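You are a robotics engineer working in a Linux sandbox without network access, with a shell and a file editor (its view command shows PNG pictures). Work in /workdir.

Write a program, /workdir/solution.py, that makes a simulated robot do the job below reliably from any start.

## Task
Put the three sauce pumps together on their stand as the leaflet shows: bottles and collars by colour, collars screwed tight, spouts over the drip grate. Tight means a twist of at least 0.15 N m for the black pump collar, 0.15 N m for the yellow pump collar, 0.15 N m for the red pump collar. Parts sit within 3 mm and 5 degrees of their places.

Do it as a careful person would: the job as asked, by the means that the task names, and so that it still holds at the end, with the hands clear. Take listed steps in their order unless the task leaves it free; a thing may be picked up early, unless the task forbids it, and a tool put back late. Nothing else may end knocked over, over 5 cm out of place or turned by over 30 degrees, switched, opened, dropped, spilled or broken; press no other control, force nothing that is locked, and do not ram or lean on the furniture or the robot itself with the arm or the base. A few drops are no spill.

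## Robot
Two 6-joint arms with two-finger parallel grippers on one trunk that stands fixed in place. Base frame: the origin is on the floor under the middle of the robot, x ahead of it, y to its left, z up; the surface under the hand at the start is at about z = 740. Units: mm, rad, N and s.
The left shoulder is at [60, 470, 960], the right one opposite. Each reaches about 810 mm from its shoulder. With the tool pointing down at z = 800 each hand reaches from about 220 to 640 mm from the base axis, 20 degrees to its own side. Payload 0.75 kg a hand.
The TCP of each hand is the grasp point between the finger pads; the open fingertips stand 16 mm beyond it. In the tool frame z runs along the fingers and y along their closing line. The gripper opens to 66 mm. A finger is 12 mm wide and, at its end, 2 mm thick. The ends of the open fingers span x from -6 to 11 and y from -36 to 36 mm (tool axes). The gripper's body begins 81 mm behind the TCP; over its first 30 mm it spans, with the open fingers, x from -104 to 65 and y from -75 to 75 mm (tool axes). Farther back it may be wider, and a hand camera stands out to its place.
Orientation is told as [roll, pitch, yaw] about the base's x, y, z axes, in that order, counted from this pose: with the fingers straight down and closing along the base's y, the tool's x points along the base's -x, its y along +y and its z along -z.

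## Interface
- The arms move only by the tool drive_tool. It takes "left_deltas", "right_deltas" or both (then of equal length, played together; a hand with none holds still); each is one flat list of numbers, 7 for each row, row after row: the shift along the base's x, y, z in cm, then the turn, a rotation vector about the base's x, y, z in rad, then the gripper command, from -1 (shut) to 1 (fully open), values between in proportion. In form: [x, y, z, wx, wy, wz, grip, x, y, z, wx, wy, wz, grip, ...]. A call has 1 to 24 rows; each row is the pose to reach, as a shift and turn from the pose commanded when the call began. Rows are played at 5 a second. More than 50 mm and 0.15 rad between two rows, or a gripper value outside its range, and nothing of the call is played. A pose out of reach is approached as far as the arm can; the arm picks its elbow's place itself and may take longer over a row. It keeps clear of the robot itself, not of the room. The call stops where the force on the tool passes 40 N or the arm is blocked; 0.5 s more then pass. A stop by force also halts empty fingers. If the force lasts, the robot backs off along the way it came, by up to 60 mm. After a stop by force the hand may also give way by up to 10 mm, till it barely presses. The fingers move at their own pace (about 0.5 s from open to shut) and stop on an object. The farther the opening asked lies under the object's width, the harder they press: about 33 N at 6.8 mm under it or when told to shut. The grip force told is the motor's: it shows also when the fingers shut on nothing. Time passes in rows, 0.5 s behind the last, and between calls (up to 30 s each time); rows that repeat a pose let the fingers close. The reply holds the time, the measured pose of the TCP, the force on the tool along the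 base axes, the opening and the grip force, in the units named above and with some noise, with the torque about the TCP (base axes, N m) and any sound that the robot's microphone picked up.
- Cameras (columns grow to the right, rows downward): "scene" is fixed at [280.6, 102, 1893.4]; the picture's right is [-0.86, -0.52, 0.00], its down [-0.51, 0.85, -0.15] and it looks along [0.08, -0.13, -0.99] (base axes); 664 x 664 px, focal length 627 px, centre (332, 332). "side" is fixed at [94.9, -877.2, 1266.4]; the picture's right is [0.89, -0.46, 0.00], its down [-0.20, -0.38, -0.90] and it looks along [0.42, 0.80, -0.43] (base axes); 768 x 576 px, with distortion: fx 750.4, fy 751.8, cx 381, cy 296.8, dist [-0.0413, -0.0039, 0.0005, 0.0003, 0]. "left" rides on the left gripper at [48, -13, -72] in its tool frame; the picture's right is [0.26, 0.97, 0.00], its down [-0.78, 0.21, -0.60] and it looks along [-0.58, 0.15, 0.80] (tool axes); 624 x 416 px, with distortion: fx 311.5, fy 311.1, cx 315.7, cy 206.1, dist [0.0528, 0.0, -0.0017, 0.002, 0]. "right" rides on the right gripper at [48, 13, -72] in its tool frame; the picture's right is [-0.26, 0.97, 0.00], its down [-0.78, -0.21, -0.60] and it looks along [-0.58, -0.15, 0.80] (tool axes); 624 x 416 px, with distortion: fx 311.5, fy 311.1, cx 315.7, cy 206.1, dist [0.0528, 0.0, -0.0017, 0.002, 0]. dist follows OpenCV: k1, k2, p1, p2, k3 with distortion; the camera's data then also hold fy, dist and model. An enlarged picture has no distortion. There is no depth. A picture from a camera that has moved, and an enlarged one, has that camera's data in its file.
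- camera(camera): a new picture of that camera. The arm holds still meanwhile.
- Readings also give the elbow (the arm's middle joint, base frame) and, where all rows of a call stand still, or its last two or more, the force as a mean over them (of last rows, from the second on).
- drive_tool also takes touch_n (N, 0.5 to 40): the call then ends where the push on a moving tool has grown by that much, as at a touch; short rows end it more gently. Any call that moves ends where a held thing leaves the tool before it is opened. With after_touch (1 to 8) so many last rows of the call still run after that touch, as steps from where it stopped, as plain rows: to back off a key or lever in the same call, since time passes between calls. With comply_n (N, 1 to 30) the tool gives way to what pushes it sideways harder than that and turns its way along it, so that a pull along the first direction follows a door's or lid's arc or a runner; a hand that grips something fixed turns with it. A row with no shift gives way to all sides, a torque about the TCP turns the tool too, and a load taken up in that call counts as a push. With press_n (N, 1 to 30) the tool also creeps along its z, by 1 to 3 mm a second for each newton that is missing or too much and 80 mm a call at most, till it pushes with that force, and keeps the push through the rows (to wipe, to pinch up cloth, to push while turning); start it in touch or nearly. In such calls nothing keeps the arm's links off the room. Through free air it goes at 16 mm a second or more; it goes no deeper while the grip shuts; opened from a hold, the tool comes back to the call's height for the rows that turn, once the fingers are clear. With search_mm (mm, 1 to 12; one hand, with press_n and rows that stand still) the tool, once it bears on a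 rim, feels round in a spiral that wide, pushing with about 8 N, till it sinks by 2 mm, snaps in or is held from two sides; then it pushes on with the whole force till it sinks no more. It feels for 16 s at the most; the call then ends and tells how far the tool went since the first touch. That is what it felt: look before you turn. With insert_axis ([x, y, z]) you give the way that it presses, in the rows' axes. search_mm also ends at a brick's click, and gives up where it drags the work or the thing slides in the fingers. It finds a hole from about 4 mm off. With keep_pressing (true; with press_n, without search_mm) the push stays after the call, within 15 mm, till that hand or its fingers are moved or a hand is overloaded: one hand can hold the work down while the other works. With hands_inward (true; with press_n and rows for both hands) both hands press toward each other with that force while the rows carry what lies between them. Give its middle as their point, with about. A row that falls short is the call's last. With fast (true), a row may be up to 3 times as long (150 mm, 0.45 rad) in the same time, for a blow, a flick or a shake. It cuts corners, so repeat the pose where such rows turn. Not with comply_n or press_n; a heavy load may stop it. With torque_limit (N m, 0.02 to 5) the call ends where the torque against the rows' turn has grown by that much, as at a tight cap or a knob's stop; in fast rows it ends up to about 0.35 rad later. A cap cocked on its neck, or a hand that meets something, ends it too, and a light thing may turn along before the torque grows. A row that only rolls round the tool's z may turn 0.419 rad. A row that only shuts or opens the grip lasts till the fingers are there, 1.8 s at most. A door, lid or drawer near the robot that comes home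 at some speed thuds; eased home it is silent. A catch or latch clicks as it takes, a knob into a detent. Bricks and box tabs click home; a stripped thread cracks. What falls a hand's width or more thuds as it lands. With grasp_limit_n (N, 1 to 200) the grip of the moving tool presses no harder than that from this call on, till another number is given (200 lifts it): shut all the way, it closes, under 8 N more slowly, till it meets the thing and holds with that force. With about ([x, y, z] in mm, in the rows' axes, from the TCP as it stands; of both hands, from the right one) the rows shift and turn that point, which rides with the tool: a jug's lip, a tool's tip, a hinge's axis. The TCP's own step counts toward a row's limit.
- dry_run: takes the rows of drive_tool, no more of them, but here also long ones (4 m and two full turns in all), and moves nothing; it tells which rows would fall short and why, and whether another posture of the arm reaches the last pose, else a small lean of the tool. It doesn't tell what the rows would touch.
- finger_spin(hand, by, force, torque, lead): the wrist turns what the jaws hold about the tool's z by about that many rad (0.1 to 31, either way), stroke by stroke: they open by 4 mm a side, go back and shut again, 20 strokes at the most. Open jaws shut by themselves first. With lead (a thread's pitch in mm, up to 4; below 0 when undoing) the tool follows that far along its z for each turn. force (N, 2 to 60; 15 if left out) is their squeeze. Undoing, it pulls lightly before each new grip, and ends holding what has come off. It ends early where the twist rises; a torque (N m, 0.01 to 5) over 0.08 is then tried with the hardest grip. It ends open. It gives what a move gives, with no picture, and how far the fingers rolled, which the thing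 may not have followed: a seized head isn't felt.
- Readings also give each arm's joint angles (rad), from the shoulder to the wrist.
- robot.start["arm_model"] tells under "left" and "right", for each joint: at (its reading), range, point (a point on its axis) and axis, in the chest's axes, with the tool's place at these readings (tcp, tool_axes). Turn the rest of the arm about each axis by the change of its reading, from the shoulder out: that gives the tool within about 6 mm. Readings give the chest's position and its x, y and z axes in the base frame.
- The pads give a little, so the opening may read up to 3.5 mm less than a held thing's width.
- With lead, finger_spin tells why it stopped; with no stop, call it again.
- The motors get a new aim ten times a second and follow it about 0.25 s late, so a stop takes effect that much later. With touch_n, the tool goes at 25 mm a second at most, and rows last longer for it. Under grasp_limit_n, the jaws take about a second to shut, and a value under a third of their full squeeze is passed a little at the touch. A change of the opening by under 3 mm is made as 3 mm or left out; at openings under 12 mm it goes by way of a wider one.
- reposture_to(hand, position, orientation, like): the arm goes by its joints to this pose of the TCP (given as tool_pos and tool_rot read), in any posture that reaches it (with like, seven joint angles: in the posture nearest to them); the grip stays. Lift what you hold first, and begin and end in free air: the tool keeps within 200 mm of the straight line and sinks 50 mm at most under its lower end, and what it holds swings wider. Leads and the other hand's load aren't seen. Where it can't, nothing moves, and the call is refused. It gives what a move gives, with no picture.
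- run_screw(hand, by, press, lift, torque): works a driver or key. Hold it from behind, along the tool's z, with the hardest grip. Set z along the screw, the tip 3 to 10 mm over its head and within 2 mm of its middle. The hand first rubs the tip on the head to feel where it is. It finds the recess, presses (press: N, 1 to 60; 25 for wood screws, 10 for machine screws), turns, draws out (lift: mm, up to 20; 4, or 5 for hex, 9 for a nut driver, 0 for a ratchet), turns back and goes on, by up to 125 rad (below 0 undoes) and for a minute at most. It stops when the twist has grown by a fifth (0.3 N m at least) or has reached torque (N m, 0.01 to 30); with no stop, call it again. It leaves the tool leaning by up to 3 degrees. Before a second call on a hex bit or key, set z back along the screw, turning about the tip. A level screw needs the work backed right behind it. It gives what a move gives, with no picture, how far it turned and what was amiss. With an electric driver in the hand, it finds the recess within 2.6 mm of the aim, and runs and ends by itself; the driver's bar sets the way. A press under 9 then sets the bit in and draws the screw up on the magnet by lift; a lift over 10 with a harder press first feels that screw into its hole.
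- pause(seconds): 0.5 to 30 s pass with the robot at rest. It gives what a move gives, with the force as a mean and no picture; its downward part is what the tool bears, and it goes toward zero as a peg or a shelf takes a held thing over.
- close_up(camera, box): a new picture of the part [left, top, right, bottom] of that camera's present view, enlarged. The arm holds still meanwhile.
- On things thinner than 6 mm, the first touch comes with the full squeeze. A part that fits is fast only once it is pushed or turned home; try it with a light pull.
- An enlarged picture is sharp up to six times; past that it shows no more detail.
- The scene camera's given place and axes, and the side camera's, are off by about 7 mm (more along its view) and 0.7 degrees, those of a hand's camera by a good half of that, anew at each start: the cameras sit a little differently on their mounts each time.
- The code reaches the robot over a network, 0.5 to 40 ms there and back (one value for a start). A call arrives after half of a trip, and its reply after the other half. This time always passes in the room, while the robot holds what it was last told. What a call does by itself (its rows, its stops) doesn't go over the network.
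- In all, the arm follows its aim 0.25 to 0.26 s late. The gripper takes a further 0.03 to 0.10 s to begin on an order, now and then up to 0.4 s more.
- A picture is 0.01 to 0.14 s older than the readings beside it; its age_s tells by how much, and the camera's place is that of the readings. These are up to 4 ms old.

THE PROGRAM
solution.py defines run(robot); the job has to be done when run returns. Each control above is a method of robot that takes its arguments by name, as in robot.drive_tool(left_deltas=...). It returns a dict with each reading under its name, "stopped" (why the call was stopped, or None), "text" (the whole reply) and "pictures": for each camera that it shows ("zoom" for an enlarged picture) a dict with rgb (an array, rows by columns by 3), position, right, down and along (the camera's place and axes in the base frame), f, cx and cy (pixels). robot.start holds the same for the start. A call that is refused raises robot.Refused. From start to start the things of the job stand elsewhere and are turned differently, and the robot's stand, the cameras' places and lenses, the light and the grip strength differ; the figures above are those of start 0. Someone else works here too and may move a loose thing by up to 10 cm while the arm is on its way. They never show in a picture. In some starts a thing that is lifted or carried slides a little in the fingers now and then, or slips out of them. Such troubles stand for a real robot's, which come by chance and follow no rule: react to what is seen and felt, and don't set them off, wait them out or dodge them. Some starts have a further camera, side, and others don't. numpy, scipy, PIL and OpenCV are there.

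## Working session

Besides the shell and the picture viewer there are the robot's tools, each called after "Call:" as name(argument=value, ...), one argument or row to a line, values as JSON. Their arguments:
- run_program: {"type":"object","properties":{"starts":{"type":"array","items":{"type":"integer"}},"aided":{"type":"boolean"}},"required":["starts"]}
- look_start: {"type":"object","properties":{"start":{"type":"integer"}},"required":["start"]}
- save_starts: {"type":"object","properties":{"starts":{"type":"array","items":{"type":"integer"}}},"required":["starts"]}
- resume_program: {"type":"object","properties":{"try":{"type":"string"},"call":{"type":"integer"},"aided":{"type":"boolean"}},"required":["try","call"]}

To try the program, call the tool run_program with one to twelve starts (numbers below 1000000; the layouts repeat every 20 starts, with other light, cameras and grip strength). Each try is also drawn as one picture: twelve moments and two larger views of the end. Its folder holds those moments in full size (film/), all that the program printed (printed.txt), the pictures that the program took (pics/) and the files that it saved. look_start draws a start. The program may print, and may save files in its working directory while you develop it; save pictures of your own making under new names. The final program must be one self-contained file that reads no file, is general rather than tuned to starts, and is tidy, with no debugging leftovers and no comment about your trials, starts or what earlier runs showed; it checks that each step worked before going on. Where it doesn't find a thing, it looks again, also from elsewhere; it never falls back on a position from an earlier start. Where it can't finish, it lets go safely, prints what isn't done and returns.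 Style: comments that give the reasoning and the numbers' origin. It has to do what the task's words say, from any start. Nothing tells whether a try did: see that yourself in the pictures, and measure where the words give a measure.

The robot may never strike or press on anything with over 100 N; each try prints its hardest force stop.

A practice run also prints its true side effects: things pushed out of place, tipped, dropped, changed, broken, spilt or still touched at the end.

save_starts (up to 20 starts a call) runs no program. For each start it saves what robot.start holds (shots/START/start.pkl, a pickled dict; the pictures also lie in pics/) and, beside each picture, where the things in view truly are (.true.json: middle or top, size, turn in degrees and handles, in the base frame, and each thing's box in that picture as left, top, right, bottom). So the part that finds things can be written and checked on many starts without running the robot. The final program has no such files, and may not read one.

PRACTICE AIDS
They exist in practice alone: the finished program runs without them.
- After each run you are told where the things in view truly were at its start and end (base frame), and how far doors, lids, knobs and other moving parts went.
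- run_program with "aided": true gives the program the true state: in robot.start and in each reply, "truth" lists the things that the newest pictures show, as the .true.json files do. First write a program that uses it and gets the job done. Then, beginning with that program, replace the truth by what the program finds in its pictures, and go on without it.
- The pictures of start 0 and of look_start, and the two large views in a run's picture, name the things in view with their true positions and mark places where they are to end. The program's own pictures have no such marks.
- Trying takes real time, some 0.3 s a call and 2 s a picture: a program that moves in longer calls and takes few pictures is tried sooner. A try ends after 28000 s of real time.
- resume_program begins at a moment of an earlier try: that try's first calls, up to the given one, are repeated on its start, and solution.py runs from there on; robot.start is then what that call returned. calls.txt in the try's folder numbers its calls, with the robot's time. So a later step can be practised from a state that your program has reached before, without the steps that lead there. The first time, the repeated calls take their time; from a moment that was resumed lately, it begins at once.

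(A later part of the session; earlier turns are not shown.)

```bash
cd /workdir && cat src/a_geometry.py src/b_shapes.py src/b_things.py
```

```text
import contextlib
import dataclasses
import functools
import itertools

import cv2
import numpy as np
from scipy.optimize import least_squares
from scipy.spatial import ConvexHull
from scipy.spatial.transform import Rotation

cv2.setNumThreads(1)

# ---------------------------------------------------------------------------
# Poses are 4 x 4 matrices in the base frame; lengths in mm, angles in rad.
# ---------------------------------------------------------------------------

X, Y, Z = np.eye(3)
DOWN = np.diag([-1.0, 1.0, -1.0])  # the tool's axes at orientation [0, 0, 0]
TABLE = 740.0                      # height of the table top, from the robot's description
rad = np.radians
norm = np.linalg.norm


class Trouble(Exception):
    """A step did not work; the message says what was seen or felt."""


def unit(v):
    v = np.asarray(v, float)
    return v / np.maximum(norm(v, axis=-1, keepdims=True), 1e-12)


def rotation(vector):
    return cv2.Rodrigues(np.asarray(vector, float))[0]


def rotvec(R):
    return Rotation.from_matrix(R).as_rotvec()


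def rx(a):
    c, s = np.cos(a), np.sin(a)
    return np.array([[1, 0, 0], [0, c, -s], [0, s, c]])


def ry(a):
    c, s = np.cos(a), np.sin(a)
    return np.array([[c, 0, s], [0, 1, 0], [-s, 0, c]])


def rz(a):
    c, s = np.cos(a), np.sin(a)
    return np.array([[c, -s, 0], [s, c, 0], [0, 0, 1]])


def pose(p=(0, 0, 0), R=np.eye(3)):
    T = np.eye(4)
    T[:3, :3], T[:3, 3] = R, p
    return T


def inverse(T):
    return pose(-T[:3, :3].T @ T[:3, 3], T[:3, :3].T)


def apply(T, points):
    return np.asarray(points) @ T[:3, :3].T + T[:3, 3]


def shifted(T, by):
    T = T.copy()
    T[..., :3, 3] += by
    return T


def backed(T, distance):
    """A tool pose drawn back along the fingers."""
    return shifted(T, -distance * T[..., :3, 2])


def nudged(T, step):
    """T shifted by step[:3] and turned about its own origin by step[3:] (base axes)."""
    return pose(T[:3, 3] + step[:3], rotation(step[3:]) @ T[:3, :3])


def turn_about(point, R):
    return pose(point - R @ point, R)


def gap(A, B):
    """The step that takes pose A to pose B."""
    return np.r_[B[:3, 3] - A[:3, 3], rotvec(B[:3, :3] @ A[:3, :3].T)]


def frame(z, x):
    """Axes with this z, and with x as near to the given one as can be."""
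    z = unit(z)
    y = unit(np.cross(z, x))
    return np.column_stack([np.cross(y, z), y, z])


def angle(a, b):
    return np.arccos(np.clip(unit(a) @ unit(b), -1, 1))


def heading(v):
    return np.arctan2(v[1], v[0])


def wrap(a, period=2 * np.pi):
    return (a + period / 2) % period - period / 2


# ---------------------------------------------------------------------------
# Kinematics. The lengths and ranges are those of robot.start["arm_model"].
# Joint vectors leave out the fixed third reading, and the left arm's mirrored
# joints are negated, so that one set of formulas serves both arms.
# ---------------------------------------------------------------------------

SIDE = {"left": 1, "right": -1}
MIRROR = {"left": np.array([-1, 1, 1, -1, 1, -1]), "right": np.ones(6)}
SHOULDER = {hand: np.array([60.0, 470.0 * s, 960.0]) for hand, s in SIDE.items()}
UPPER_ARM = np.array([59.55, 0.0, 300.0])
FOREARM, HAND = 300.0, 199.8
LOWEST = np.array([-3.054, -1.815, 0.035, -3.054, -1.833, -3.054])
HIGHEST = np.array([3.054, 1.222, 3.107, 3.054, 2.199, 3.054])
WRIST_TO_TOOL = ry(np.pi / 2)


def links(base, q):
    """The poses of the forearm (at the elbow, x along it) and of the tool, for a shoulder at base."""
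    R = rz(q[0]) @ ry(q[1])
    forearm = pose(base + R @ UPPER_ARM, R @ ry(q[2] - np.pi / 2))
    R = forearm[:3, :3] @ rx(q[3]) @ ry(q[4]) @ rx(q[5])
    return forearm, pose(apply(forearm, X * FOREARM) + R[:, 0] * HAND, R @ WRIST_TO_TOOL)


def forward(base, q):
    return links(base, q)[1]


def posture(base, T):
    """The joint vectors, elbow up and wrist bent down, for tool poses; NaN out of reach."""
    wrist = T[..., :3, 3] - T[..., :3, 2] * HAND - base
    out, span, upper = norm(wrist[..., :2], axis=-1), norm(wrist, axis=-1), norm(UPPER_ARM)
    span = np.where((span > 60) & (span < upper + FOREARM - 1), span, np.nan)
    rise = np.arctan2(wrist[..., 2], out) + np.arccos((upper**2 + span**2 - FOREARM**2) / (2 * upper * span))
    pitch = np.arctan2(upper * np.sin(rise) - wrist[..., 2], out - upper * np.cos(rise))
    waist, shoulder = np.arctan2(wrist[..., 1], wrist[..., 0]), np.arctan2(UPPER_ARM[2], UPPER_ARM[0]) - rise
    along = np.stack([np.cos(waist) * np.cos(pitch), np.sin(waist) * np.cos(pitch), -np.sin(pitch)], -1)
    across = np.stack([-np.sin(waist), np.cos(waist), 0 * waist], -1)
    M = np.stack([along, across, np.cross(along, across)], -2) @ T[..., :3, :3] @ WRIST_TO_TOOL.T
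    return np.stack([waist, shoulder, pitch - shoulder + np.pi / 2, np.arctan2(M[..., 1, 0], -M[..., 2, 0]),
                     np.arccos(np.clip(M[..., 0, 0], -1, 1)), np.arctan2(M[..., 0, 1], M[..., 0, 2])], -1)


def posture_near(base, T, like):
    return like + wrap(posture(base, T) - like)


def jacobian(q, point=(0, 0, 0)):
    """How a point of the tool shifts, and how the tool turns, with each joint."""
    T = forward(0, q) @ pose(point)
    return np.column_stack([gap(T, forward(0, q + 1e-5 * d) @ pose(point)) / 1e-5 for d in np.eye(6)])


def workable(q, spare=0.08):
    """Inside the ranges, and clear of the stretched elbow and of the straight wrist,
    where small moves of the tool need large ones of the joints."""
    return (np.all((q > LOWEST + spare) & (q < HIGHEST - spare), -1)
            & (q[..., 2] > 0.36 + spare) & (q[..., 4] > 0.17 + spare))


def strain(q):
    """A cost that grows toward those bounds, and with a twisted wrist."""
    twists = np.abs(q[..., [3, 5]])
    cost = (3 * np.maximum(0.85 - q[..., 2], 0) + 3 * np.maximum(0.6 - q[..., 4], 0)
            + 2 * np.maximum(twists - 2.5, 0).sum(-1) + twists @ [0.1, 0.03])
    return np.where(workable(q, 0.12), cost, np.inf)


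# ---------------------------------------------------------------------------
# Shapes: unions of convex solids, with the rims of holes drawn on as marks.
# One description serves for fitting to pictures and for keeping clear.
# ---------------------------------------------------------------------------

def ring(z, radius, half=(0, 0), at=(0, 0)):
    """A circle at the height z; with half sizes, a rectangle with corners of that radius."""
    turn = np.linspace(0, np.pi / 2, 5 if any(half) else 9)
    quarter = np.column_stack([np.cos(turn), np.sin(turn)]) * radius + np.maximum(np.subtract(half, radius), 0)
    flat = np.vstack([quarter, quarter[::-1] * [-1, 1], -quarter, quarter[::-1] * [1, -1]]) + at
    return np.column_stack([flat, np.full(len(flat), float(z))])


def lathe(*profile):
    """The points of a round solid, from pairs of height and radius."""
    return np.vstack([ring(z, radius) for z, radius in profile])


def slab(low, high, half, corner, at=(0, 0)):
    return np.vstack([ring(z, corner, half, at) for z in (low, high)])


def block(xs, ys, zs):
    return np.array(list(itertools.product(xs, ys, zs)), float)


def rod(a, b, radius):
    along = np.subtract(b, a)
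    return apply(pose(a, frame(along, X)), lathe((0, radius), (norm(along), radius)))


class Shape:
    def __init__(self, solids, marks=(), coil=None, blur=0.15):
        """coil is the centre line and the radius of a wire, drawn in place of the solids.
        blur is how far (mm) highlights and rounded edges move the outline in a picture."""
        self.blur = blur
        self.hulls = [ConvexHull(points) for points in solids]
        self.corners = np.vstack([hull.points[hull.vertices] for hull in self.hulls])
        self.middle, self.half = (self.corners.min(0) + self.corners.max(0)) / 2, np.ptp(self.corners, axis=0) / 2
        self.radius = norm(self.corners - self.middle, axis=1).max()
        planes = [np.unique(np.round(hull.equations, 5), axis=0) for hull in self.hulls]
        self.planes, self.firsts = np.vstack(planes), np.cumsum([0] + [len(p) for p in planes[:-1]])
        # An edge is its two ends and the normals of its two faces. Marks get opposite normals,
        # which makes them count from every side.
        edges = [[a, b, Z, -Z] for loop in marks for a, b in zip(loop, np.roll(loop, -1, 0))]
        self.wire = coil[1] if coil else 0.0
        if coil:
            edges += [[a, b, Z, -Z] for a, b in zip(coil[0], coil[0][1:])]
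        for hull in [] if coil else self.hulls:
            normals = hull.equations[:, :3]
            for (i, k), j in np.ndenumerate(hull.neighbors):
                if i < j and normals[i] @ normals[j] < 0.9999:
                    edges.append([*hull.points[np.delete(hull.simplices[i], k)], normals[i], normals[j]])
        self.edges = np.array(edges)
        self.sharp = (self.edges[:, 2] * self.edges[:, 3]).sum(1) < np.cos(rad(50))

    def skin(self):
        """Points on the surface, 2.5 mm apart (farther on large things)."""
        step = max(2.5, self.radius / 28)
        triangles = np.vstack([hull.points[hull.simplices] for hull in self.hulls])
        area = norm(np.cross(triangles[:, 1] - triangles[:, 0], triangles[:, 2] - triangles[:, 0]), axis=1) / 2
        chance = np.random.default_rng(0)
        count = int(6 * area.sum() / step**2)
        points = np.einsum("nk,nkd->nd", chance.dirichlet([1, 1, 1], count),
                           triangles[chance.choice(len(area), count, p=area / area.sum())])
        rims = self.edges[self.sharp]
        points = np.vstack([self.corners, *np.linspace(rims[:, 0], rims[:, 1], 60), points])
        return points[np.unique(np.floor(points / step), axis=0, return_index=True)[1]]

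    def core(self):
        """A few points well inside."""
        chance = np.random.default_rng(0)
        points = self.middle + self.half * chance.uniform(-1, 1, (4000, 3))
        depth = self.distance(points)
        return points[depth < 0.3 * depth.min()][:24]

    def distance(self, points):
        """How far these points lie outside (negative: inside); too small off the corners."""
        heights = points @ self.planes[:, :3].T + self.planes[:, 3]
        return np.maximum.reduceat(heights, self.firsts, axis=-1).min(-1)

    def hides(self, eye, points, grown=-0.3):
        """Whether the solids, grown by so much, stand between the eye and each point."""
        rate = (points - eye) @ self.planes[:, :3].T
        at = (grown - self.planes[:, :3] @ eye - self.planes[:, 3]) / np.where(rate == 0, 1e-9, rate)
        enter = np.maximum.reduceat(np.where(rate < 0, at, 0), self.firsts, axis=1)
        leave = np.minimum.reduceat(np.where(rate < 0, 1, at), self.firsts, axis=1)
        return (enter < np.minimum(leave, 1)).any(1)

    def showing(self, eye):
        """The running length, as seen from there, of the edges that face the eye or bound the shape."""
        a, b, first, second = self.edges.transpose(1, 0, 2)
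        sight = unit(eye - a)
        facing = (first * sight).sum(1) > 0, (second * sight).sum(1) > 0
        return np.cumsum(norm(np.cross(b - a, sight), axis=1) * ((facing[0] != facing[1]) | (self.sharp & facing[0])))

    def outline(self, eye, count):
        """Points and directions of the edges that show from there, evenly spread as seen."""
        a, b, ends = self.edges[:, 0], self.edges[:, 1], self.showing(eye)
        at = (np.arange(count) + 0.5) * ends[-1] / count
        which = np.searchsorted(ends, at)
        starts = np.r_[0, ends][which]
        along = (b - a)[which]
        points = a[which] + along * ((at - starts) / (ends[which] - starts))[:, None]
        if self.wire:
            return points + self.wire * unit(np.cross(along, eye - points)) * (-1) ** np.arange(count)[:, None], unit(along)
        seen = ~self.hides(eye, points)
        return points[seen], unit(along[seen])


def clearance(moving, obstacles, enough=10.0, floor=TABLE):
    """The least gap between two lists of shapes with poses, or to the table; at most enough."""
    least = enough
    for shape, T in moving:
        least = min(least, (shape.corners @ T[2, :3]).min() + T[2, 3] - floor)
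        back = inverse(T)
        for other, place in obstacles:
            into = back @ place
            pairs = (shape, other, into), (other, shape, inverse(into))
            if all(np.all(np.abs(apply(M, b.middle) - a.middle) < a.half + np.abs(M[:3, :3]) @ b.half + least) for a, b, M in pairs):
                for a, b, M in pairs:
                    points = apply(M, b.skin)
                    points = points[np.all(np.abs(points - a.middle) < a.half + max(least, 0), axis=1)]
                    least = min(least, a.distance(points).min(initial=least))
    return least


# The hand in its tool frame, as measured in pictures of it: a finger, which tapers to its tip,
# and the slide's housing with the camera, the block opposite that, and the wrist.
TIP = np.array([2.0, 0.0, 16.0])
FINGERS = [Shape([np.vstack([block((-5, 9), (0, 2.5 * s), [16]), block((-24, 31), (7 * s, 31 * s), [-62])])]) for s in (1, -1)]
PALM = Shape([block((-35, 37), (-76, 76), (-112, -62)), block((36, 68), (-28, 28), (-110, -74)),
              block((-112, -35), (-33, 33), (-140, -82)), block((-45, 45), (-40, 40), (-235, -112))])
ARM_TUBE = Shape([block((-30, FOREARM + 30), (-38, 38), (-35, 35))])


def fingers(T, opening):
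    return [(finger, shifted(T, T[:3, 1] * s * opening / 2)) for finger, s in zip(FINGERS, (1, -1))]


def gripper(T, opening):
    return [*fingers(T, opening), (PALM, T)]


# ---------------------------------------------------------------------------
# The things of the job, with the sizes measured in enlarged pictures of them.
# Each has its origin under its middle, and z up as it stands when fitted.
# ---------------------------------------------------------------------------

ROUND = [rz(a) @ Y for a in np.arange(36) * np.pi / 18]  # closing lines across something round


class Kind:
    """symmetry is how often the shape repeats in a turn about z (0: it is round).
    A rest is a direction of the thing that may point up as it lies about; odd rests are rarer.
    The first rests, flat in number, are those on the bare table.
    A grip is a point, the closing lines through it, the width there, how far the fingertips
    go beyond the point, and a cost.
    seat is the height of the fitted thing over the table, mouth how far above that it meets
    the opening that it goes into, and entry how deep it must be in before it is let go.
    The landmark is the part of the shape whose edges are trusted in a close look."""

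    def __init__(self, name, shape, symmetry, rests, odd_rests=(), grips=(), flat=1, seat=0.0, mouth=0.0, entry=0.0, landmark=None):
        self.name, self.shape, self.symmetry, self.rests, self.odd_rests = name, shape, symmetry, rests, odd_rests
        self.landmark = landmark or shape
        self.grips, self.flat, self.seat, self.mouth, self.entry = grips, flat, seat, mouth, entry

    def grasps(self):
        """The tool's poses in the thing's frame, pointed in steps of 10 degrees about each closing
        line, and for each of them the width and the cost. Those are left out in which the
        hand would meet another part of the thing first."""
        poses, numbers, own = [], [], [(self.shape, np.eye(4))] * (self is not STAND)
        for point, lines, width, depth, cost in self.grips:
            for a in np.arange(36) * np.pi / 18:
                for y in lines:
                    R = frame(y, Z if abs(y[2]) < 0.9 else Y)[:, [1, 2, 0]] @ ry(a)
                    T = pose(point + R @ (Z * depth - TIP), R)
                    if self.symmetry or y is lines[0]:
                        free = clearance(gripper(T, width + 1), own, 0, -np.inf) >= 0
                    if free:
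                        poses.append(T)
                        numbers.append((width, cost))
        return np.array(poses), *np.transpose(numbers)

    def turns(self, free=False):
        """The turns about z that leave it as it is; if free, any."""
        count = 18 if free or not self.symmetry else self.symmetry
        turns = np.array([pose(R=rz(2 * np.pi * k / count)) for k in range(count)])
        if self.shape.wire:  # a spring may also go in end for end
            return np.vstack([turns, turns @ pose(2 * self.shape.middle, rx(np.pi))])
        return turns


def leaning(*degrees):
    return [ry(rad(d)) @ Z for d in degrees]


POCKETS = {"black": (-85, 28.5), "yellow": (0, 28.5), "red": (85, 28.5)}  # as on the leaflet and the labels
PLATE, BLOCK_TOP, GUTTER_Y, NECK_TOP = 6.0, 34.0, -43.5, 108.0

# The plate and the gutter's frame are bright metal, whose highlights shift their edges.
_block = slab(PLATE, BLOCK_TOP, (128, 37), 5, (0, 28.5))
_pockets = [ring(BLOCK_TOP, 4.7, (28, 28), at) for at in POCKETS.values()]
STAND = Kind("stand", Shape([block((-130, 130), (-67, 67), (0, PLATE)), _block], _pockets + [ring(10, 0.1, (113, 20), (0, GUTTER_Y))]),
             1, [Z], grips=[((x, 28.5, 24), [X, -X], 29, 4, 0) for x in (-42.5, 42.5)], landmark=Shape([_block], _pockets))

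GUTTER = Kind("gutter", Shape([np.vstack([ring(0, 2, (110.1, 17.1)), slab(1, 16, (111, 18), 3), ring(17, 2, (110.1, 17.1))])],
                              [ring(17, 1.5, (108.4, 15.4))], blur=0.4), 2, [Z], [Y],
              [((0, 0, 13), [Y, -Y], 36, 3.5, 0), ((0, 0, 8.5), [Z, -Z], 17, 2, 1)], seat=PLATE, mouth=4, entry=3.5)

GRATE = Kind("grate", Shape([slab(0, 3, (107, 14), 3), slab(3, 21, (12, 4), 1.2)],
                            [ring(3, 6, at=(28 * k, 0)) for k in (-3, -2, -1, 1, 2, 3)]), 2, [Z], [(0, 0.87, -0.5)],
             [((0, 0, 13), [Y, -Y], 8, 5, 0)], seat=PLATE + 12, mouth=5, entry=3)

BOTTLE = Kind("bottle", Shape(
    [np.vstack([ring(0, 6.5, (25, 25)), slab(2.5, 81.5, (27.5, 27.5), 8), ring(84.5, 8, (22, 22))]),
     lathe((82, 14.5), (102, 14.5))], [ring(102, 10.75)]), 4, [Z, X],
    [rz(a) @ up for up in leaning(10) for a in np.arange(8) * np.pi / 4] + leaning(84, 96),
    [((0, 0, 68), [X, Y, -X, -Y], 55, 6, 0), ((0, 0, 94), ROUND, 29, 5, 0.6)], flat=2, seat=PLATE, mouth=28, entry=26)

BARREL = Kind("barrel", Shape([lathe((0, 4), (50, 4)), lathe((50, 4), (56, 10), (90, 10)), lathe((90, 13.5), (93, 13.5))],
                              [ring(93, 6.65)]), 0, leaning(86, 0, 55, 120), leaning(25, 40, 70, 103, 135, 150, 180),
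              [((0, 0, z), ROUND, 20, 4.5, (76 - z) / 30) for z in (66, 71, 76)] + [((0, 0, 91.5), ROUND, 27, 7, 0.5)],
              seat=NECK_TOP - 90, mouth=90, entry=55)

_turns = np.linspace(0, 7 * 2 * np.pi, 170)
SPRING = Kind("spring", Shape([lathe((0, 6), (22, 6))], coil=(
    np.column_stack([5.4 * np.cos(_turns), 5.4 * np.sin(_turns), np.linspace(0.6, 21.4, len(_turns))]), 0.6)), 0, [Z, X],
    leaning(45), [((0, 0, z), ROUND, 12, depth, cost) for z in (5.5, 16.5) for depth, cost in ((3.5, 0), (1, 0.4))],
    flat=2, seat=NECK_TOP + 3 - 35, mouth=35, entry=5,
    landmark=Shape([lathe((0, 5.4), (0.6, 6), (21.4, 6), (22, 5.4))], [ring(0, 4.7), ring(22, 4.7)], blur=0.3))

COLLAR = Kind("collar", Shape([lathe((0, 18.6), (17, 18.6)), lathe((17, 9.7), (24, 9.7))],
                              [ring(24, 6.5), ring(0, 15)]), 0, [Z], [X, -Z, *leaning(15)],
              [((0, 0, 10), ROUND, 37.2, 5, 0)], seat=NECK_TOP + 3 - 15, mouth=15, entry=3)

HEAD = Kind("head", Shape(  # the spout points along -y, as it does on the stand
    [lathe((0, 4.8), (1.2, 6), (45.3, 6)), lathe((45.3, 11.8), (46.5, 13), (58.8, 13), (60, 11.8)),
     rod((0, -10, 52.3), (0, -62, 52.3), 3.4), rod((0, -62, 52.3), (0, -69.4, 43.4), 3.4)], blur=0.25), 1,
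    [(1, 0.15, 0.15), (-1, 0.15, 0.15), Z],
    [d for d in itertools.product((-1, 0, 1), repeat=3) if any(d)],
    [((0, 0, 53), [X, -X], 26, 5, 0)] + [((0, 0, z), ROUND, 12, 3.5, 0.3 + (34 - z) / 30) for z in (22, 26, 30, 34)],
    flat=2, seat=NECK_TOP - 10, mouth=22, entry=6)

BOARD = Kind("board", Shape([slab(0, 8, (160, 135), 14.5)]), 2, [Z])

_rails = ((90, 15, 38, 4.3), (20, 15, 30, 6.4), (-109, 12.5, 12, 6.4))  # x, half width, top, holes' radius
RACK = Kind("rack", Shape(
    [slab(0, 8, (160, 135), 14.5)] + [block((x - w, x + w), (-119, 119), (8, top)) for x, w, top, _ in _rails],
    [ring(top, r, at=(x, y)) for x, _, top, r in _rails for y in (-85, 0, 85)]), 1, [Z])

# An A3 sheet that leans back at 60 degrees on a prop; the origin is the middle of its foot.
LEAFLET = Kind("leaflet", Shape([np.vstack([block((0, 220), (-220, 220), [0]), block([149], (-220, 220), [257])])]), 1, [Z])
```

```bash
cd /workdir && cat src/d_arm.py
```

```text
# ---------------------------------------------------------------------------
# Moving an arm
# ---------------------------------------------------------------------------

OPEN = 66.0
TRACE = []


class Arm:
    """One arm. Poses given to it and told by it are true ones: the calibration supplies the
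    offsets between the motors' readings and the links, and the place of the hand's camera.
    What error is left is put down to the shoulder's place, and corrected at each close look."""

    def __init__(self, robot, hand):
        self.robot, self.hand = robot, hand
        self.base = self.base_at_stand = SHOULDER[hand]
        self.offsets = np.zeros(6)
        self.read(robot.start)
        self.lag = np.zeros(6)  # command minus reading, joint by joint,
        self.sure = False       # and whether that is known rather than taken to be nothing
        self.way = np.zeros(6)  # the side to which each joint's play is taken up
        self.opening = OPEN     # the opening asked for
        self.load = None        # the thing in the fingers,
        self.grasp = None       # and the tool's pose in its frame
        self.lens = Picture.of(robot.start["pictures"][hand], told_pose(robot.start["pictures"][hand]))
        self.told_mount = inverse(forward(self.base, self.motors)) @ self.lens.T
        self.mount = self.told_mount
        self.aim = np.zeros(6), np.eye(3)  # a posture, and the turn that its last picture needed

    def read(self, reply):
        """The tool's place is told more finely than the joints, so the two are merged."""
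        hand = self.hand
        q = np.array(reply[hand + "_joint angles"], float)[[0, 1, 3, 4, 5, 6]] * MIRROR[hand]
        told = pose(reply[hand + "_tool_pos"], Rotation.from_euler("xyz", reply[hand + "_tool_rot"]).as_matrix() @ DOWN)
        self.motors = self.motors_for(told, q)
        self.width = reply[hand + "_width"]
        self.reply = reply

    def motors_for(self, told, q):
        weight = np.r_[[10.0] * 3, [1000.0] * 3]  # one over the steps of 0.1 mm and 1 mrad
        A = np.vstack([jacobian(q) * weight[:, None], 300 * np.eye(6)])
        b = np.r_[gap(forward(SHOULDER[self.hand], q), told) * weight, np.zeros(6)]
        return q + np.linalg.lstsq(A, b, rcond=None)[0]

    @property
    def q(self):
        return self.motors + self.offsets

    @property
    def tool(self):
        return forward(self.base, self.q)

    @property
    def carried(self):
        return self.tool @ inverse(self.grasp)

    def body(self, q=None, opening=None):
        """The shapes and poses of the forearm, the gripper and its load."""
        forearm, tool = links(self.base, self.q if q is None else q)
        load = [(self.load.shape, tool @ inverse(self.grasp))] if self.load else []
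        return [(ARM_TUBE, forearm), *gripper(tool, self.width if opening is None else opening), *load]

    def play(self, q):
        """By how much the command leads a joint that has moved backward and forward, as measured
        with small steps in many postures. The shoulder's share grows with the reach that it bears."""
        reach = norm(apply(forward(0, q), Z * -100)[:2])
        return np.array([[-3, -5 - 0.081 * reach, -12.5, -2, -4, -2.5], [3, 5.5 - 0.0195 * reach, 0, 2.5, 1, 3]]) / 1000

    def commands(self, path):
        """The motor commands that take the links through these joint vectors. A row that taking
        up the play would make too long (50 mm, 0.15 rad) is split."""
        lag, before, out = self.lag, self.q, [self.motors + self.lag]
        for q in path:
            back, ahead = self.play(q)
            # A step of under 1.5 mrad does not call for all of the play to be taken up.
            share = np.clip(np.abs(q - before) / 0.0015, 0, 1) ** 2
            lag = lag + share * (np.where(q > before, ahead, back) - lag)
            command, before = q - self.offsets + lag, q
            step = gap(forward(0, out[-1]), forward(0, command))
            out += list(np.linspace(out[-1], command, 2 + int(max(norm(step[:3]) / 47, norm(step[3:]) / 0.14)))[1:])
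        return out[1:]

    def rows(self, commands):
        start = forward(0, self.motors + self.lag)
        steps = [gap(start, forward(0, q)) for q in commands]
        return [float(v) for step in steps for v in (*step[:3] / 10, *step[3:], np.clip(2 * self.opening / OPEN - 1, -1, 1))]

    def played(self, reply, last_command=None):
        """Book a call. Where it ended early or led the arm itself, the command rests about where the arm does."""
        self.read(reply)
        if last_command is None or reply["stopped"] or "out of reach" in reply["text"] or np.abs(last_command - self.motors).max() > 0.15:
            self.lag, self.sure = np.zeros(6), False
        else:
            self.lag = last_command - self.motors

    def make_sure(self):
        """Rows count from the command, which no reading tells; a move to a given pose fixes it. In free air only."""
        if not self.sure:
            command = self.motors + self.lag
            told = forward(SHOULDER[self.hand], command)
            with contextlib.suppress(self.robot.Refused):
                reply = self.robot.reposture_to(hand=self.hand, position=told[:3, 3].tolist(),
                                                orientation=Rotation.from_matrix(told[:3, :3] @ DOWN).as_euler("xyz").tolist(),
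                                                like=np.insert(self.motors * MIRROR[self.hand], 2, 0).tolist())
                self.sure = True
                self.played(reply, command)

    def drive(self, commands, opening=None, **options):
        """Play motor commands in calls of up to 24 rows."""
        self.opening = self.opening if opening is None else opening
        for first in range(0, len(commands), 24):
            part = commands[first:first + 24]
            reply = self.robot.drive_tool(**{self.hand + "_deltas": self.rows(part)}, **options)
            self.played(reply, None if "press_n" in options else part[-1])
            if reply["stopped"]:
                raise Trouble(reply["stopped"])

    def spaced(self, corners, pace=1.0):
        """Joint vectors along these corners, spaced for rows: at most 38 mm and 0.11 rad, which
        leaves room under the limits for the play to be taken up, and with shorter steps at both
        ends so that the soft arm does not swing."""
        dense = [self.q]
        for q in corners:
            dense += list(np.linspace(dense[-1], q, 2 + int(np.abs(q - dense[-1]).max() / 0.1))[1:])
        tools = [forward(0, q) for q in dense]
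        length = [0.0]
        for i in range(1, len(dense)):
            step = gap(tools[i - 1], tools[i])
            length.append(length[-1] + 1e-9 + max(norm(step[:3]) / 38, norm(step[3:]) / 0.11,
                                                  np.abs(dense[i] - dense[i - 1]).max() / 0.22) / pace)
        total = length[-1]
        if total < 0.4:
            return [dense[-1]]
        middle = np.linspace(0, total, 1 + int(np.ceil(total)))
        at = np.r_[middle[1] * 0.35, middle[1:-1], total - middle[1] * 0.35, total]
        return list(np.column_stack([np.interp(at, length, column) for column in np.transpose(dense)]))

    def follow(self, corners, pace=1.0, opening=None, **options):
        path = [self.q, *self.spaced(corners, pace)]
        self.way = np.sign(path[-1] - path[-2]) * (np.abs(path[-1] - path[-2]) > 0.001)
        self.drive(self.commands(path[1:]), opening, **options)

    def line(self, T, start=None):
        """Joint vectors along the straight way to T; None where the arm cannot follow it."""
        q = self.q if start is None else start
        origin = forward(self.base, q)
        step = gap(origin, T)
        count = 1 + int(max(norm(step[:3]) / 15, norm(step[3:]) / 0.1))
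        path = []
        for i in range(1, count + 1):
            before, q = q, posture_near(self.base, nudged(origin, step * i / count), q)
            if not workable(q, -0.03) or np.abs(q - before).max() > 0.6:
                return None
            path.append(q)
        return path

    def straight(self, T, pace=1.0, opening=None, **options):
        path = self.line(T)
        if path is None:
            raise Trouble(f"the {self.hand} arm cannot go straight to {np.round(T[:3, 3])}")
        self.follow(path, pace, opening, **options)

    def nudge(self, step, rows=1, then=(), opening=None, **options):
        """Move the command by a small step, and then to these shifts from there, leaving the play
        as it is taken up."""
        command = self.motors + self.lag
        steps = [np.multiply(step, k / rows) for k in range(1, rows + 1)] + [step + np.r_[shift, 0, 0, 0] for shift in then]
        path = [posture_near(0, nudged(forward(0, command), step), command) for step in steps]
        if np.isnan(path).any():
            raise Trouble(f"the {self.hand} arm is at the end of its reach")
        self.drive(path, opening, **options)

    @property
    def lead(self):
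        """The step from the reading to the command; against something, it is what presses."""
        return gap(forward(0, self.motors), forward(0, self.motors + self.lag))

    def inch(self, shift, point):
        """A small step of a point of the tool. A joint that goes on its way just gets its share;
        one that turns back has its play taken up first, if that gains 0.2 mm or more."""
        J = jacobian(self.q, point) * np.r_[1, 1, 1, 100, 100, 100][:, None]
        step = np.linalg.solve(J.T @ J + 10 * np.eye(6), J.T @ (shift * [1, 1, 1, 100, 100, 100]))
        turning = (np.sign(step) != self.way) & (np.abs(step) * norm(J, axis=0) > 0.2)
        back, ahead = self.play(self.q)
        change = step + turning * (np.where(step > 0, ahead, back) - self.lag)
        self.way = np.where(turning, np.sign(step), self.way)
        rows = 1 + int(norm(J @ change) / 12)
        self.drive(list(self.motors + self.lag + np.linspace(0, 1, rows + 1)[1:, None] * change))

    def close_in(self, T, point=(0, 0, 0), way=-Z, stride=2.5):
        """Inch along a way till the tool is at T, steering a point of it onto the line that leads there.
        Each call is carried out to about 0.4 mm, anew every time, so only part of a miss is corrected.
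        It ends early where something holds the tool back by 3 mm, which takes about 6 N."""
        behind = 0
        for _ in range(60):
            before = self.tool @ pose(point)
            miss = gap(before, T @ pose(point))
            left = miss[:3] @ way
            if left < 0.7 or behind > 3:
                break
            aside, forth = miss[:3] - left * way, min(left, stride)
            turn = miss[3:] * np.clip(norm(miss[3:]) / 0.015, 0, 0.7)
            self.inch(np.r_[aside * np.clip(norm(aside) / 1.5, 0.5, 0.85) + forth * way, turn], point)
            behind = 0.8 * max(behind, 0) + forth - gap(before, self.tool @ pose(point))[:3] @ way
            TRACE.append(-gap(self.tool @ pose(point), T @ pose(point)))
        return left

    def grip(self, opening, **options):
        self.drive([self.motors + self.lag], opening, **options)

    def picture(self, centre=None, half=None):
        """The hand camera's whole view, or an enlargement that shows half (mm) about a point."""
        self.lens.T = self.tool @ self.mount
        shot = self.robot.close_up(camera=self.hand, box=self.lens.box(centre, half))["pictures"]["zoom"]
        # The arm creeps a little between calls; the picture's own pose tells where it was.
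        motors = self.motors_for(told_pose(shot) @ inverse(self.told_mount), self.motors)
        self.lag, self.motors = self.lag + self.motors - motors, motors
        picture = Picture.of(shot, self.tool @ self.mount, fingers(self.tool, self.width))
        picture.motors, picture.hand = motors, self.hand
        return picture


def follow_together(moves):
    """Both arms go through their joint vectors at once; moves maps each arm to its corners."""
    plans = {arm: arm.commands(arm.spaced(corners)) for arm, corners in moves.items()}
    count = max(map(len, plans.values())) + 1
    plans = {arm: plan + plan[-1:] * (count - len(plan)) for arm, plan in plans.items()}
    for first in range(0, count, 24):
        parts = {arm: plan[first:first + 24] for arm, plan in plans.items()}
        reply = next(iter(moves)).robot.drive_tool(**{arm.hand + "_deltas": arm.rows(part) for arm, part in parts.items()})
        for arm, part in parts.items():
            arm.played(reply, part[-1])
        if reply["stopped"]:
            raise Trouble(reply["stopped"])


def parked(hand):
    """Folded and turned outward, where the arm hides nothing on the table from the scene camera."""
    return np.array([1.3 * SIDE[hand], -0.4, 1.95, 0.0, 1.59, 0.0])
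```

```bash
cd /workdir && cat src/h_handling.py
```

```text
# ---------------------------------------------------------------------------
# Finding, taking and setting down loose things
# ---------------------------------------------------------------------------

def note(*words):
    pass


def show(name, pictures, shapes):
    pass


def checkpoint(job, name, **extra):
    pass


def looseness(kind, T, shift, tilt):
    """The spread of a pose. A round thing's turn about its axis does not show."""
    spread = freedom(shift, 0)
    spread[3:, 3:] = T[:3, :3] * [tilt, tilt, tilt * bool(kind.symmetry)]
    return spread


def untwisted(kind, T, like):
    """A round thing's pose, with the turn about its axis taken from another."""
    return T if kind.symmetry else pose(T[:3, 3], frame(T[:3, 2], like[:3, 0]))


class Handler:
    def __init__(self, robot):
        self.robot = robot
        self.arms = {hand: Arm(robot, hand) for hand in SIDE}
        self.scene = SceneCamera(robot)
        self.world = self.planner = None

    def prepare(self):
        follow_together({arm: [parked(hand)] for hand, arm in self.arms.items()})
        calibration = Calibration(self.scene, self.arms)
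        calibration.run()
        self.world = World(self.scene, calibration.leaflet())
        self.planner = Planner(self.world, self.arms)
        follow_together({arm: [parked(hand)] for hand, arm in self.arms.items()})
        self.survey()
        # The leaflet leaves the hands' heights open by a few mm; the stand's block settles them.
        for arm in self.arms.values():
            self.look_at(self.world.stand, [arm])
            arm.base_at_stand = arm.base

    def survey(self):
        self.planner.park(*self.arms.values())
        self.world.survey(self.scene.tiles(*EVERYWHERE), [arm.load for arm in self.arms.values()])
        note("survey", " ".join(f"{t.name}:{'-' if t.T is None else round(float(t.score), 2)}" for t in self.world.things[1:] if not t.fitted))

    def examine(self, arm, thing, guesses, earlier=()):
        """Fit a loose thing to a picture of the hand's camera, together with earlier ones."""
        world, kind, shape = self.world, thing.kind, thing.kind.landmark
        picture = arm.picture(thing.middle, shape.radius + 18)
        others = world.shapes(thing) + self.planner.other(arm).body()
        shift, fits = 2.0 if earlier else 4.0, []
        # One view tells tilt and height poorly, so standing flat on its support is the
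        # favoured explanation; a tilted pose must explain a sixth more of the edges.
        flats = [world.rested(thing, T, self.scene.whole.eye) for guess in guesses if (T := upright(shape, guess)) is not None]
        starts = [(T, 1.0, 0.003, 1.0) for T in flats[:1]] + [(T, 2.0, min(5 / shape.radius, 0.16), 0.85) for T in guesses * (kind is not STAND)]
        for guess, height, tilt, favour in starts:
            spread = freedom([shift, shift, height * (3 if kind is STAND else 1)], [tilt, tilt, min(4 / shape.radius, 0.16)])
            T = fit(shape, guess, [picture], spread, others)
            fits.append((favour * picture.evidence(shape, T, others), T, spread))
        score, T, spread = max(fits, key=lambda f: f[0])
        note("examine", thing.name, len(flats[:1]), np.array([f[0] for f in fits]), gap(thing.T, T) * [1, 1, 1, 57, 57, 57])
        show("examine", [picture], [(shape, T)])
        if score < 0.22:
            raise Trouble(f"the {thing.name} is not where it was seen")
        if earlier:
            T = polish(shape, T, [picture, *earlier], spread, others, doubt=0.8)
            note("  both", gap(thing.T, T) * [1, 1, 1, 57, 57, 57])
        # The hand's frame is tied to the scene camera's here, so that what lies around is
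        # where the hand expects it: the thing is put on that camera's line of sight, and at rest.
        there = world.rested(thing, shifted(T, thing.middle - apply(T, thing.shape.middle)), self.scene.whole.eye)
        off = (there - T)[:3, 3] * [1, 1, 1 if kind is STAND else 0.4]
        if thing.view and norm(arm.base + off - SHOULDER[arm.hand]) < 9:
            arm.base, T = arm.base + off, shifted(T, off)
            picture.move(pose(off))
        note("  base", arm.base - SHOULDER[arm.hand])
        thing.T, thing.guesses = levelled(kind, T), [T]
        return picture

    def look_at(self, thing, arms):
        shape = thing.kind.landmark
        marks = apply(thing.T, shape.core[:12])
        views = [(*self.planner.viewpoint(arm, marks, 130 + shape.radius, 0.6, but=thing), arm) for arm in arms]
        q, _, arm = min(views, key=lambda view: view[1])
        if q is None:
            raise Trouble(f"no hand can get a close look at the {thing.name}")
        self.planner.travel(arm, q)
        return self.examine(arm, thing, thing.guesses)

    def take(self, plan, picture):
        arm, thing, planner = plan.arm, plan.thing, self.planner
        tool = thing.T @ plan.grasp
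        note("take", thing.name, arm.hand, "cost", round(plan.cost, 2), "tool", tool[:3, 3], tool[:3, 2], "grasp", plan.grasp[:3, 3], plan.opening)
        arm.opening = plan.opening
        planner.travel(arm, posture(arm.base, backed(tool, APPROACH)))
        before = thing.T
        self.examine(arm, thing, [before], [picture] * (picture.hand == arm.hand))
        if angle(before[:3, 2], thing.T[:3, 2]) > 0.2:
            raise Trouble(f"the {thing.name} lies otherwise than it seemed")
        thing.T = untwisted(thing.kind, thing.T, before)
        tool = thing.T @ plan.grasp
        arm.straight(backed(tool, 12), pace=0.4)
        arm.close_in(tool, within=0.9, tries=5)
        note("  miss", gap(arm.tool, tool))
        arm.grip(0)
        note("  width", arm.width, "of", plan.width)
        thing.view = None
        if not plan.width - 4.5 < arm.width < plan.width + 2.5:
            raise Trouble(f"the fingers shut to {arm.width} mm on the {thing.name}, not to {plan.width}")
        # Closing has drawn the thing into the middle between the fingers.
        aside = (inverse(arm.tool) @ tool)[1, 3]
        arm.load, arm.grasp = thing, inverse(thing.T) @ arm.tool @ pose(Y * aside)

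    def lift(self, arm, height=APPROACH):
        arm.straight(shifted(arm.tool, Z * height), pace=0.4)

    def let_go(self, arm):
        """Open where the arm rests, so that it does not spring on, and draw back."""
        thing, lead = arm.load, arm.lead
        if norm(lead[:2]) > 5 or lead[2] < -5:
            arm.nudge(np.r_[-lead[:2], max(-lead[2] - 2, 0), 0, 0, 0], rows=2)
        thing.T, arm.load = arm.carried, None
        thing.guesses = [thing.T]
        arm.grip(min(arm.width + 10, OPEN) if arm.opening == 0 else arm.opening)
        arm.straight(backed(arm.tool, APPROACH), pace=0.4)

    def set_down(self, arm, target):
        self.planner.travel(arm, posture(arm.base, shifted(target, Z * APPROACH) @ arm.grasp))
        arm.straight(shifted(target, Z * 10) @ arm.grasp, pace=0.4)
        arm.close_in(shifted(target, Z * -3) @ arm.grasp, within=0.8, tries=3)
        self.let_go(arm)

    def regrasp(self, part, targets, lift, keep_out=()):
        picture = self.look_at(part, self.arms.values())
        plan = self.planner.plan_by_table(part, targets, lift, keep_out)
        if plan is None:
            raise Trouble(f"no hand can take the {part.name} as it lies")
        self.take(plan, picture)
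        self.lift(plan.arm)
        self.set_down(plan.arm, plan.target)

    # -- the stand -----------------------------------------------------------

    def reach_to_necks(self, T):
        necks = apply(T, [(*at, 0) for at in POCKETS.values()])
        return np.min([norm((necks - arm.base)[:, :2], axis=1) for arm in self.arms.values()], 0).max()

    def corridor(self, T):
        start = self.world.stand.T
        return [(STAND.shape, nudged(start, gap(start, T) * share)) for share in np.linspace(0.2, 1, 5)]

    def stand_place(self):
        """Where to draw the stand, and the parts that lie in its way. Each neck must come under a
        hand that points straight down, for only so can a collar be spun. The nearer, the less
        turned and the easier to reach, the better."""
        world, places, options = self.world, [], []
        for dx, dy, turn in itertools.product(np.arange(0, -200, -10), np.arange(-90, 91, 10), (0, -0.1, 0.1, -0.2, 0.2)):
            T = nudged(world.stand.T, [dx, dy, 0, 0, 0, turn])
            reach, overhang = self.reach_to_necks(T), -apply(inverse(world.front) @ T, STAND.shape.corners)[:, 0].min()
            if reach < SPIN_REACH - 8 and overhang < 10:
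                places.append((np.hypot(dx, dy) / 100 + 3 * abs(turn) + max(reach - 555, 0) / 25, T))
        for cost, T in sorted(places, key=lambda place: place[0]):
            if len(options) < 60 and clearance([(STAND.shape, shifted(T, Z))], world.shapes(world.stand, *world.parts), 8, 0) >= 8:
                blockers = [part for part in world.parts if part.T is not None and not part.fitted
                            and clearance([(part.shape, part.T)], self.corridor(T), 12, 0) < 12]
                options.append((cost + 1.5 * len(blockers), T, blockers))
        if not options:
            raise Trouble("there is no room for the stand within the hands' reach")
        return min(options, key=lambda option: option[0])[1:]

    def place_stand(self):
        """The stand is too heavy to lift, but slides when it is drawn by a wall between its pockets."""
        world, stand = self.world, self.world.stand
        if self.reach_to_necks(stand.T) < SPIN_REACH:
            return
        T, blockers = self.stand_place()
        note("stand to", T[:3, 3], gap(stand.T, T), self.reach_to_necks(T), [b.name for b in blockers])
        for part in blockers:
            self.regrasp(part, None, 0, self.corridor(T))
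        plan = self.planner.plan(stand, T[None])
        if plan is None:
            raise Trouble("no hand can draw the stand nearer")
        picture = self.look_at(stand, [plan.arm])
        self.take(plan, picture)
        arm = plan.arm
        goal = pose([*T[:2, 3], arm.carried[2, 3]], T[:3, :3]) @ arm.grasp
        arm.straight(goal, pace=0.3)
        for _ in range(3):  # the soft arm stays behind its command by what it takes to draw the stand
            if norm(gap(arm.tool, goal)[:2]) > 4:
                arm.nudge(gap(arm.tool, goal) * [1, 1, 0, 0, 0, 0.5], rows=3)
        note("  drawn", gap(arm.tool, goal))
        self.let_go(arm)
        stand.score = np.inf
        self.survey()
        note("stand at", stand.T[:3, 3], heading(stand.T[:3, 0]), self.reach_to_necks(stand.T))
        if self.reach_to_necks(stand.T) > SPIN_REACH:
            raise Trouble("the stand has not come near enough")


SPIN_REACH = 585.0  # from the shoulder's axis; the kinematics give 595 mm for a hand straight over a neck
```

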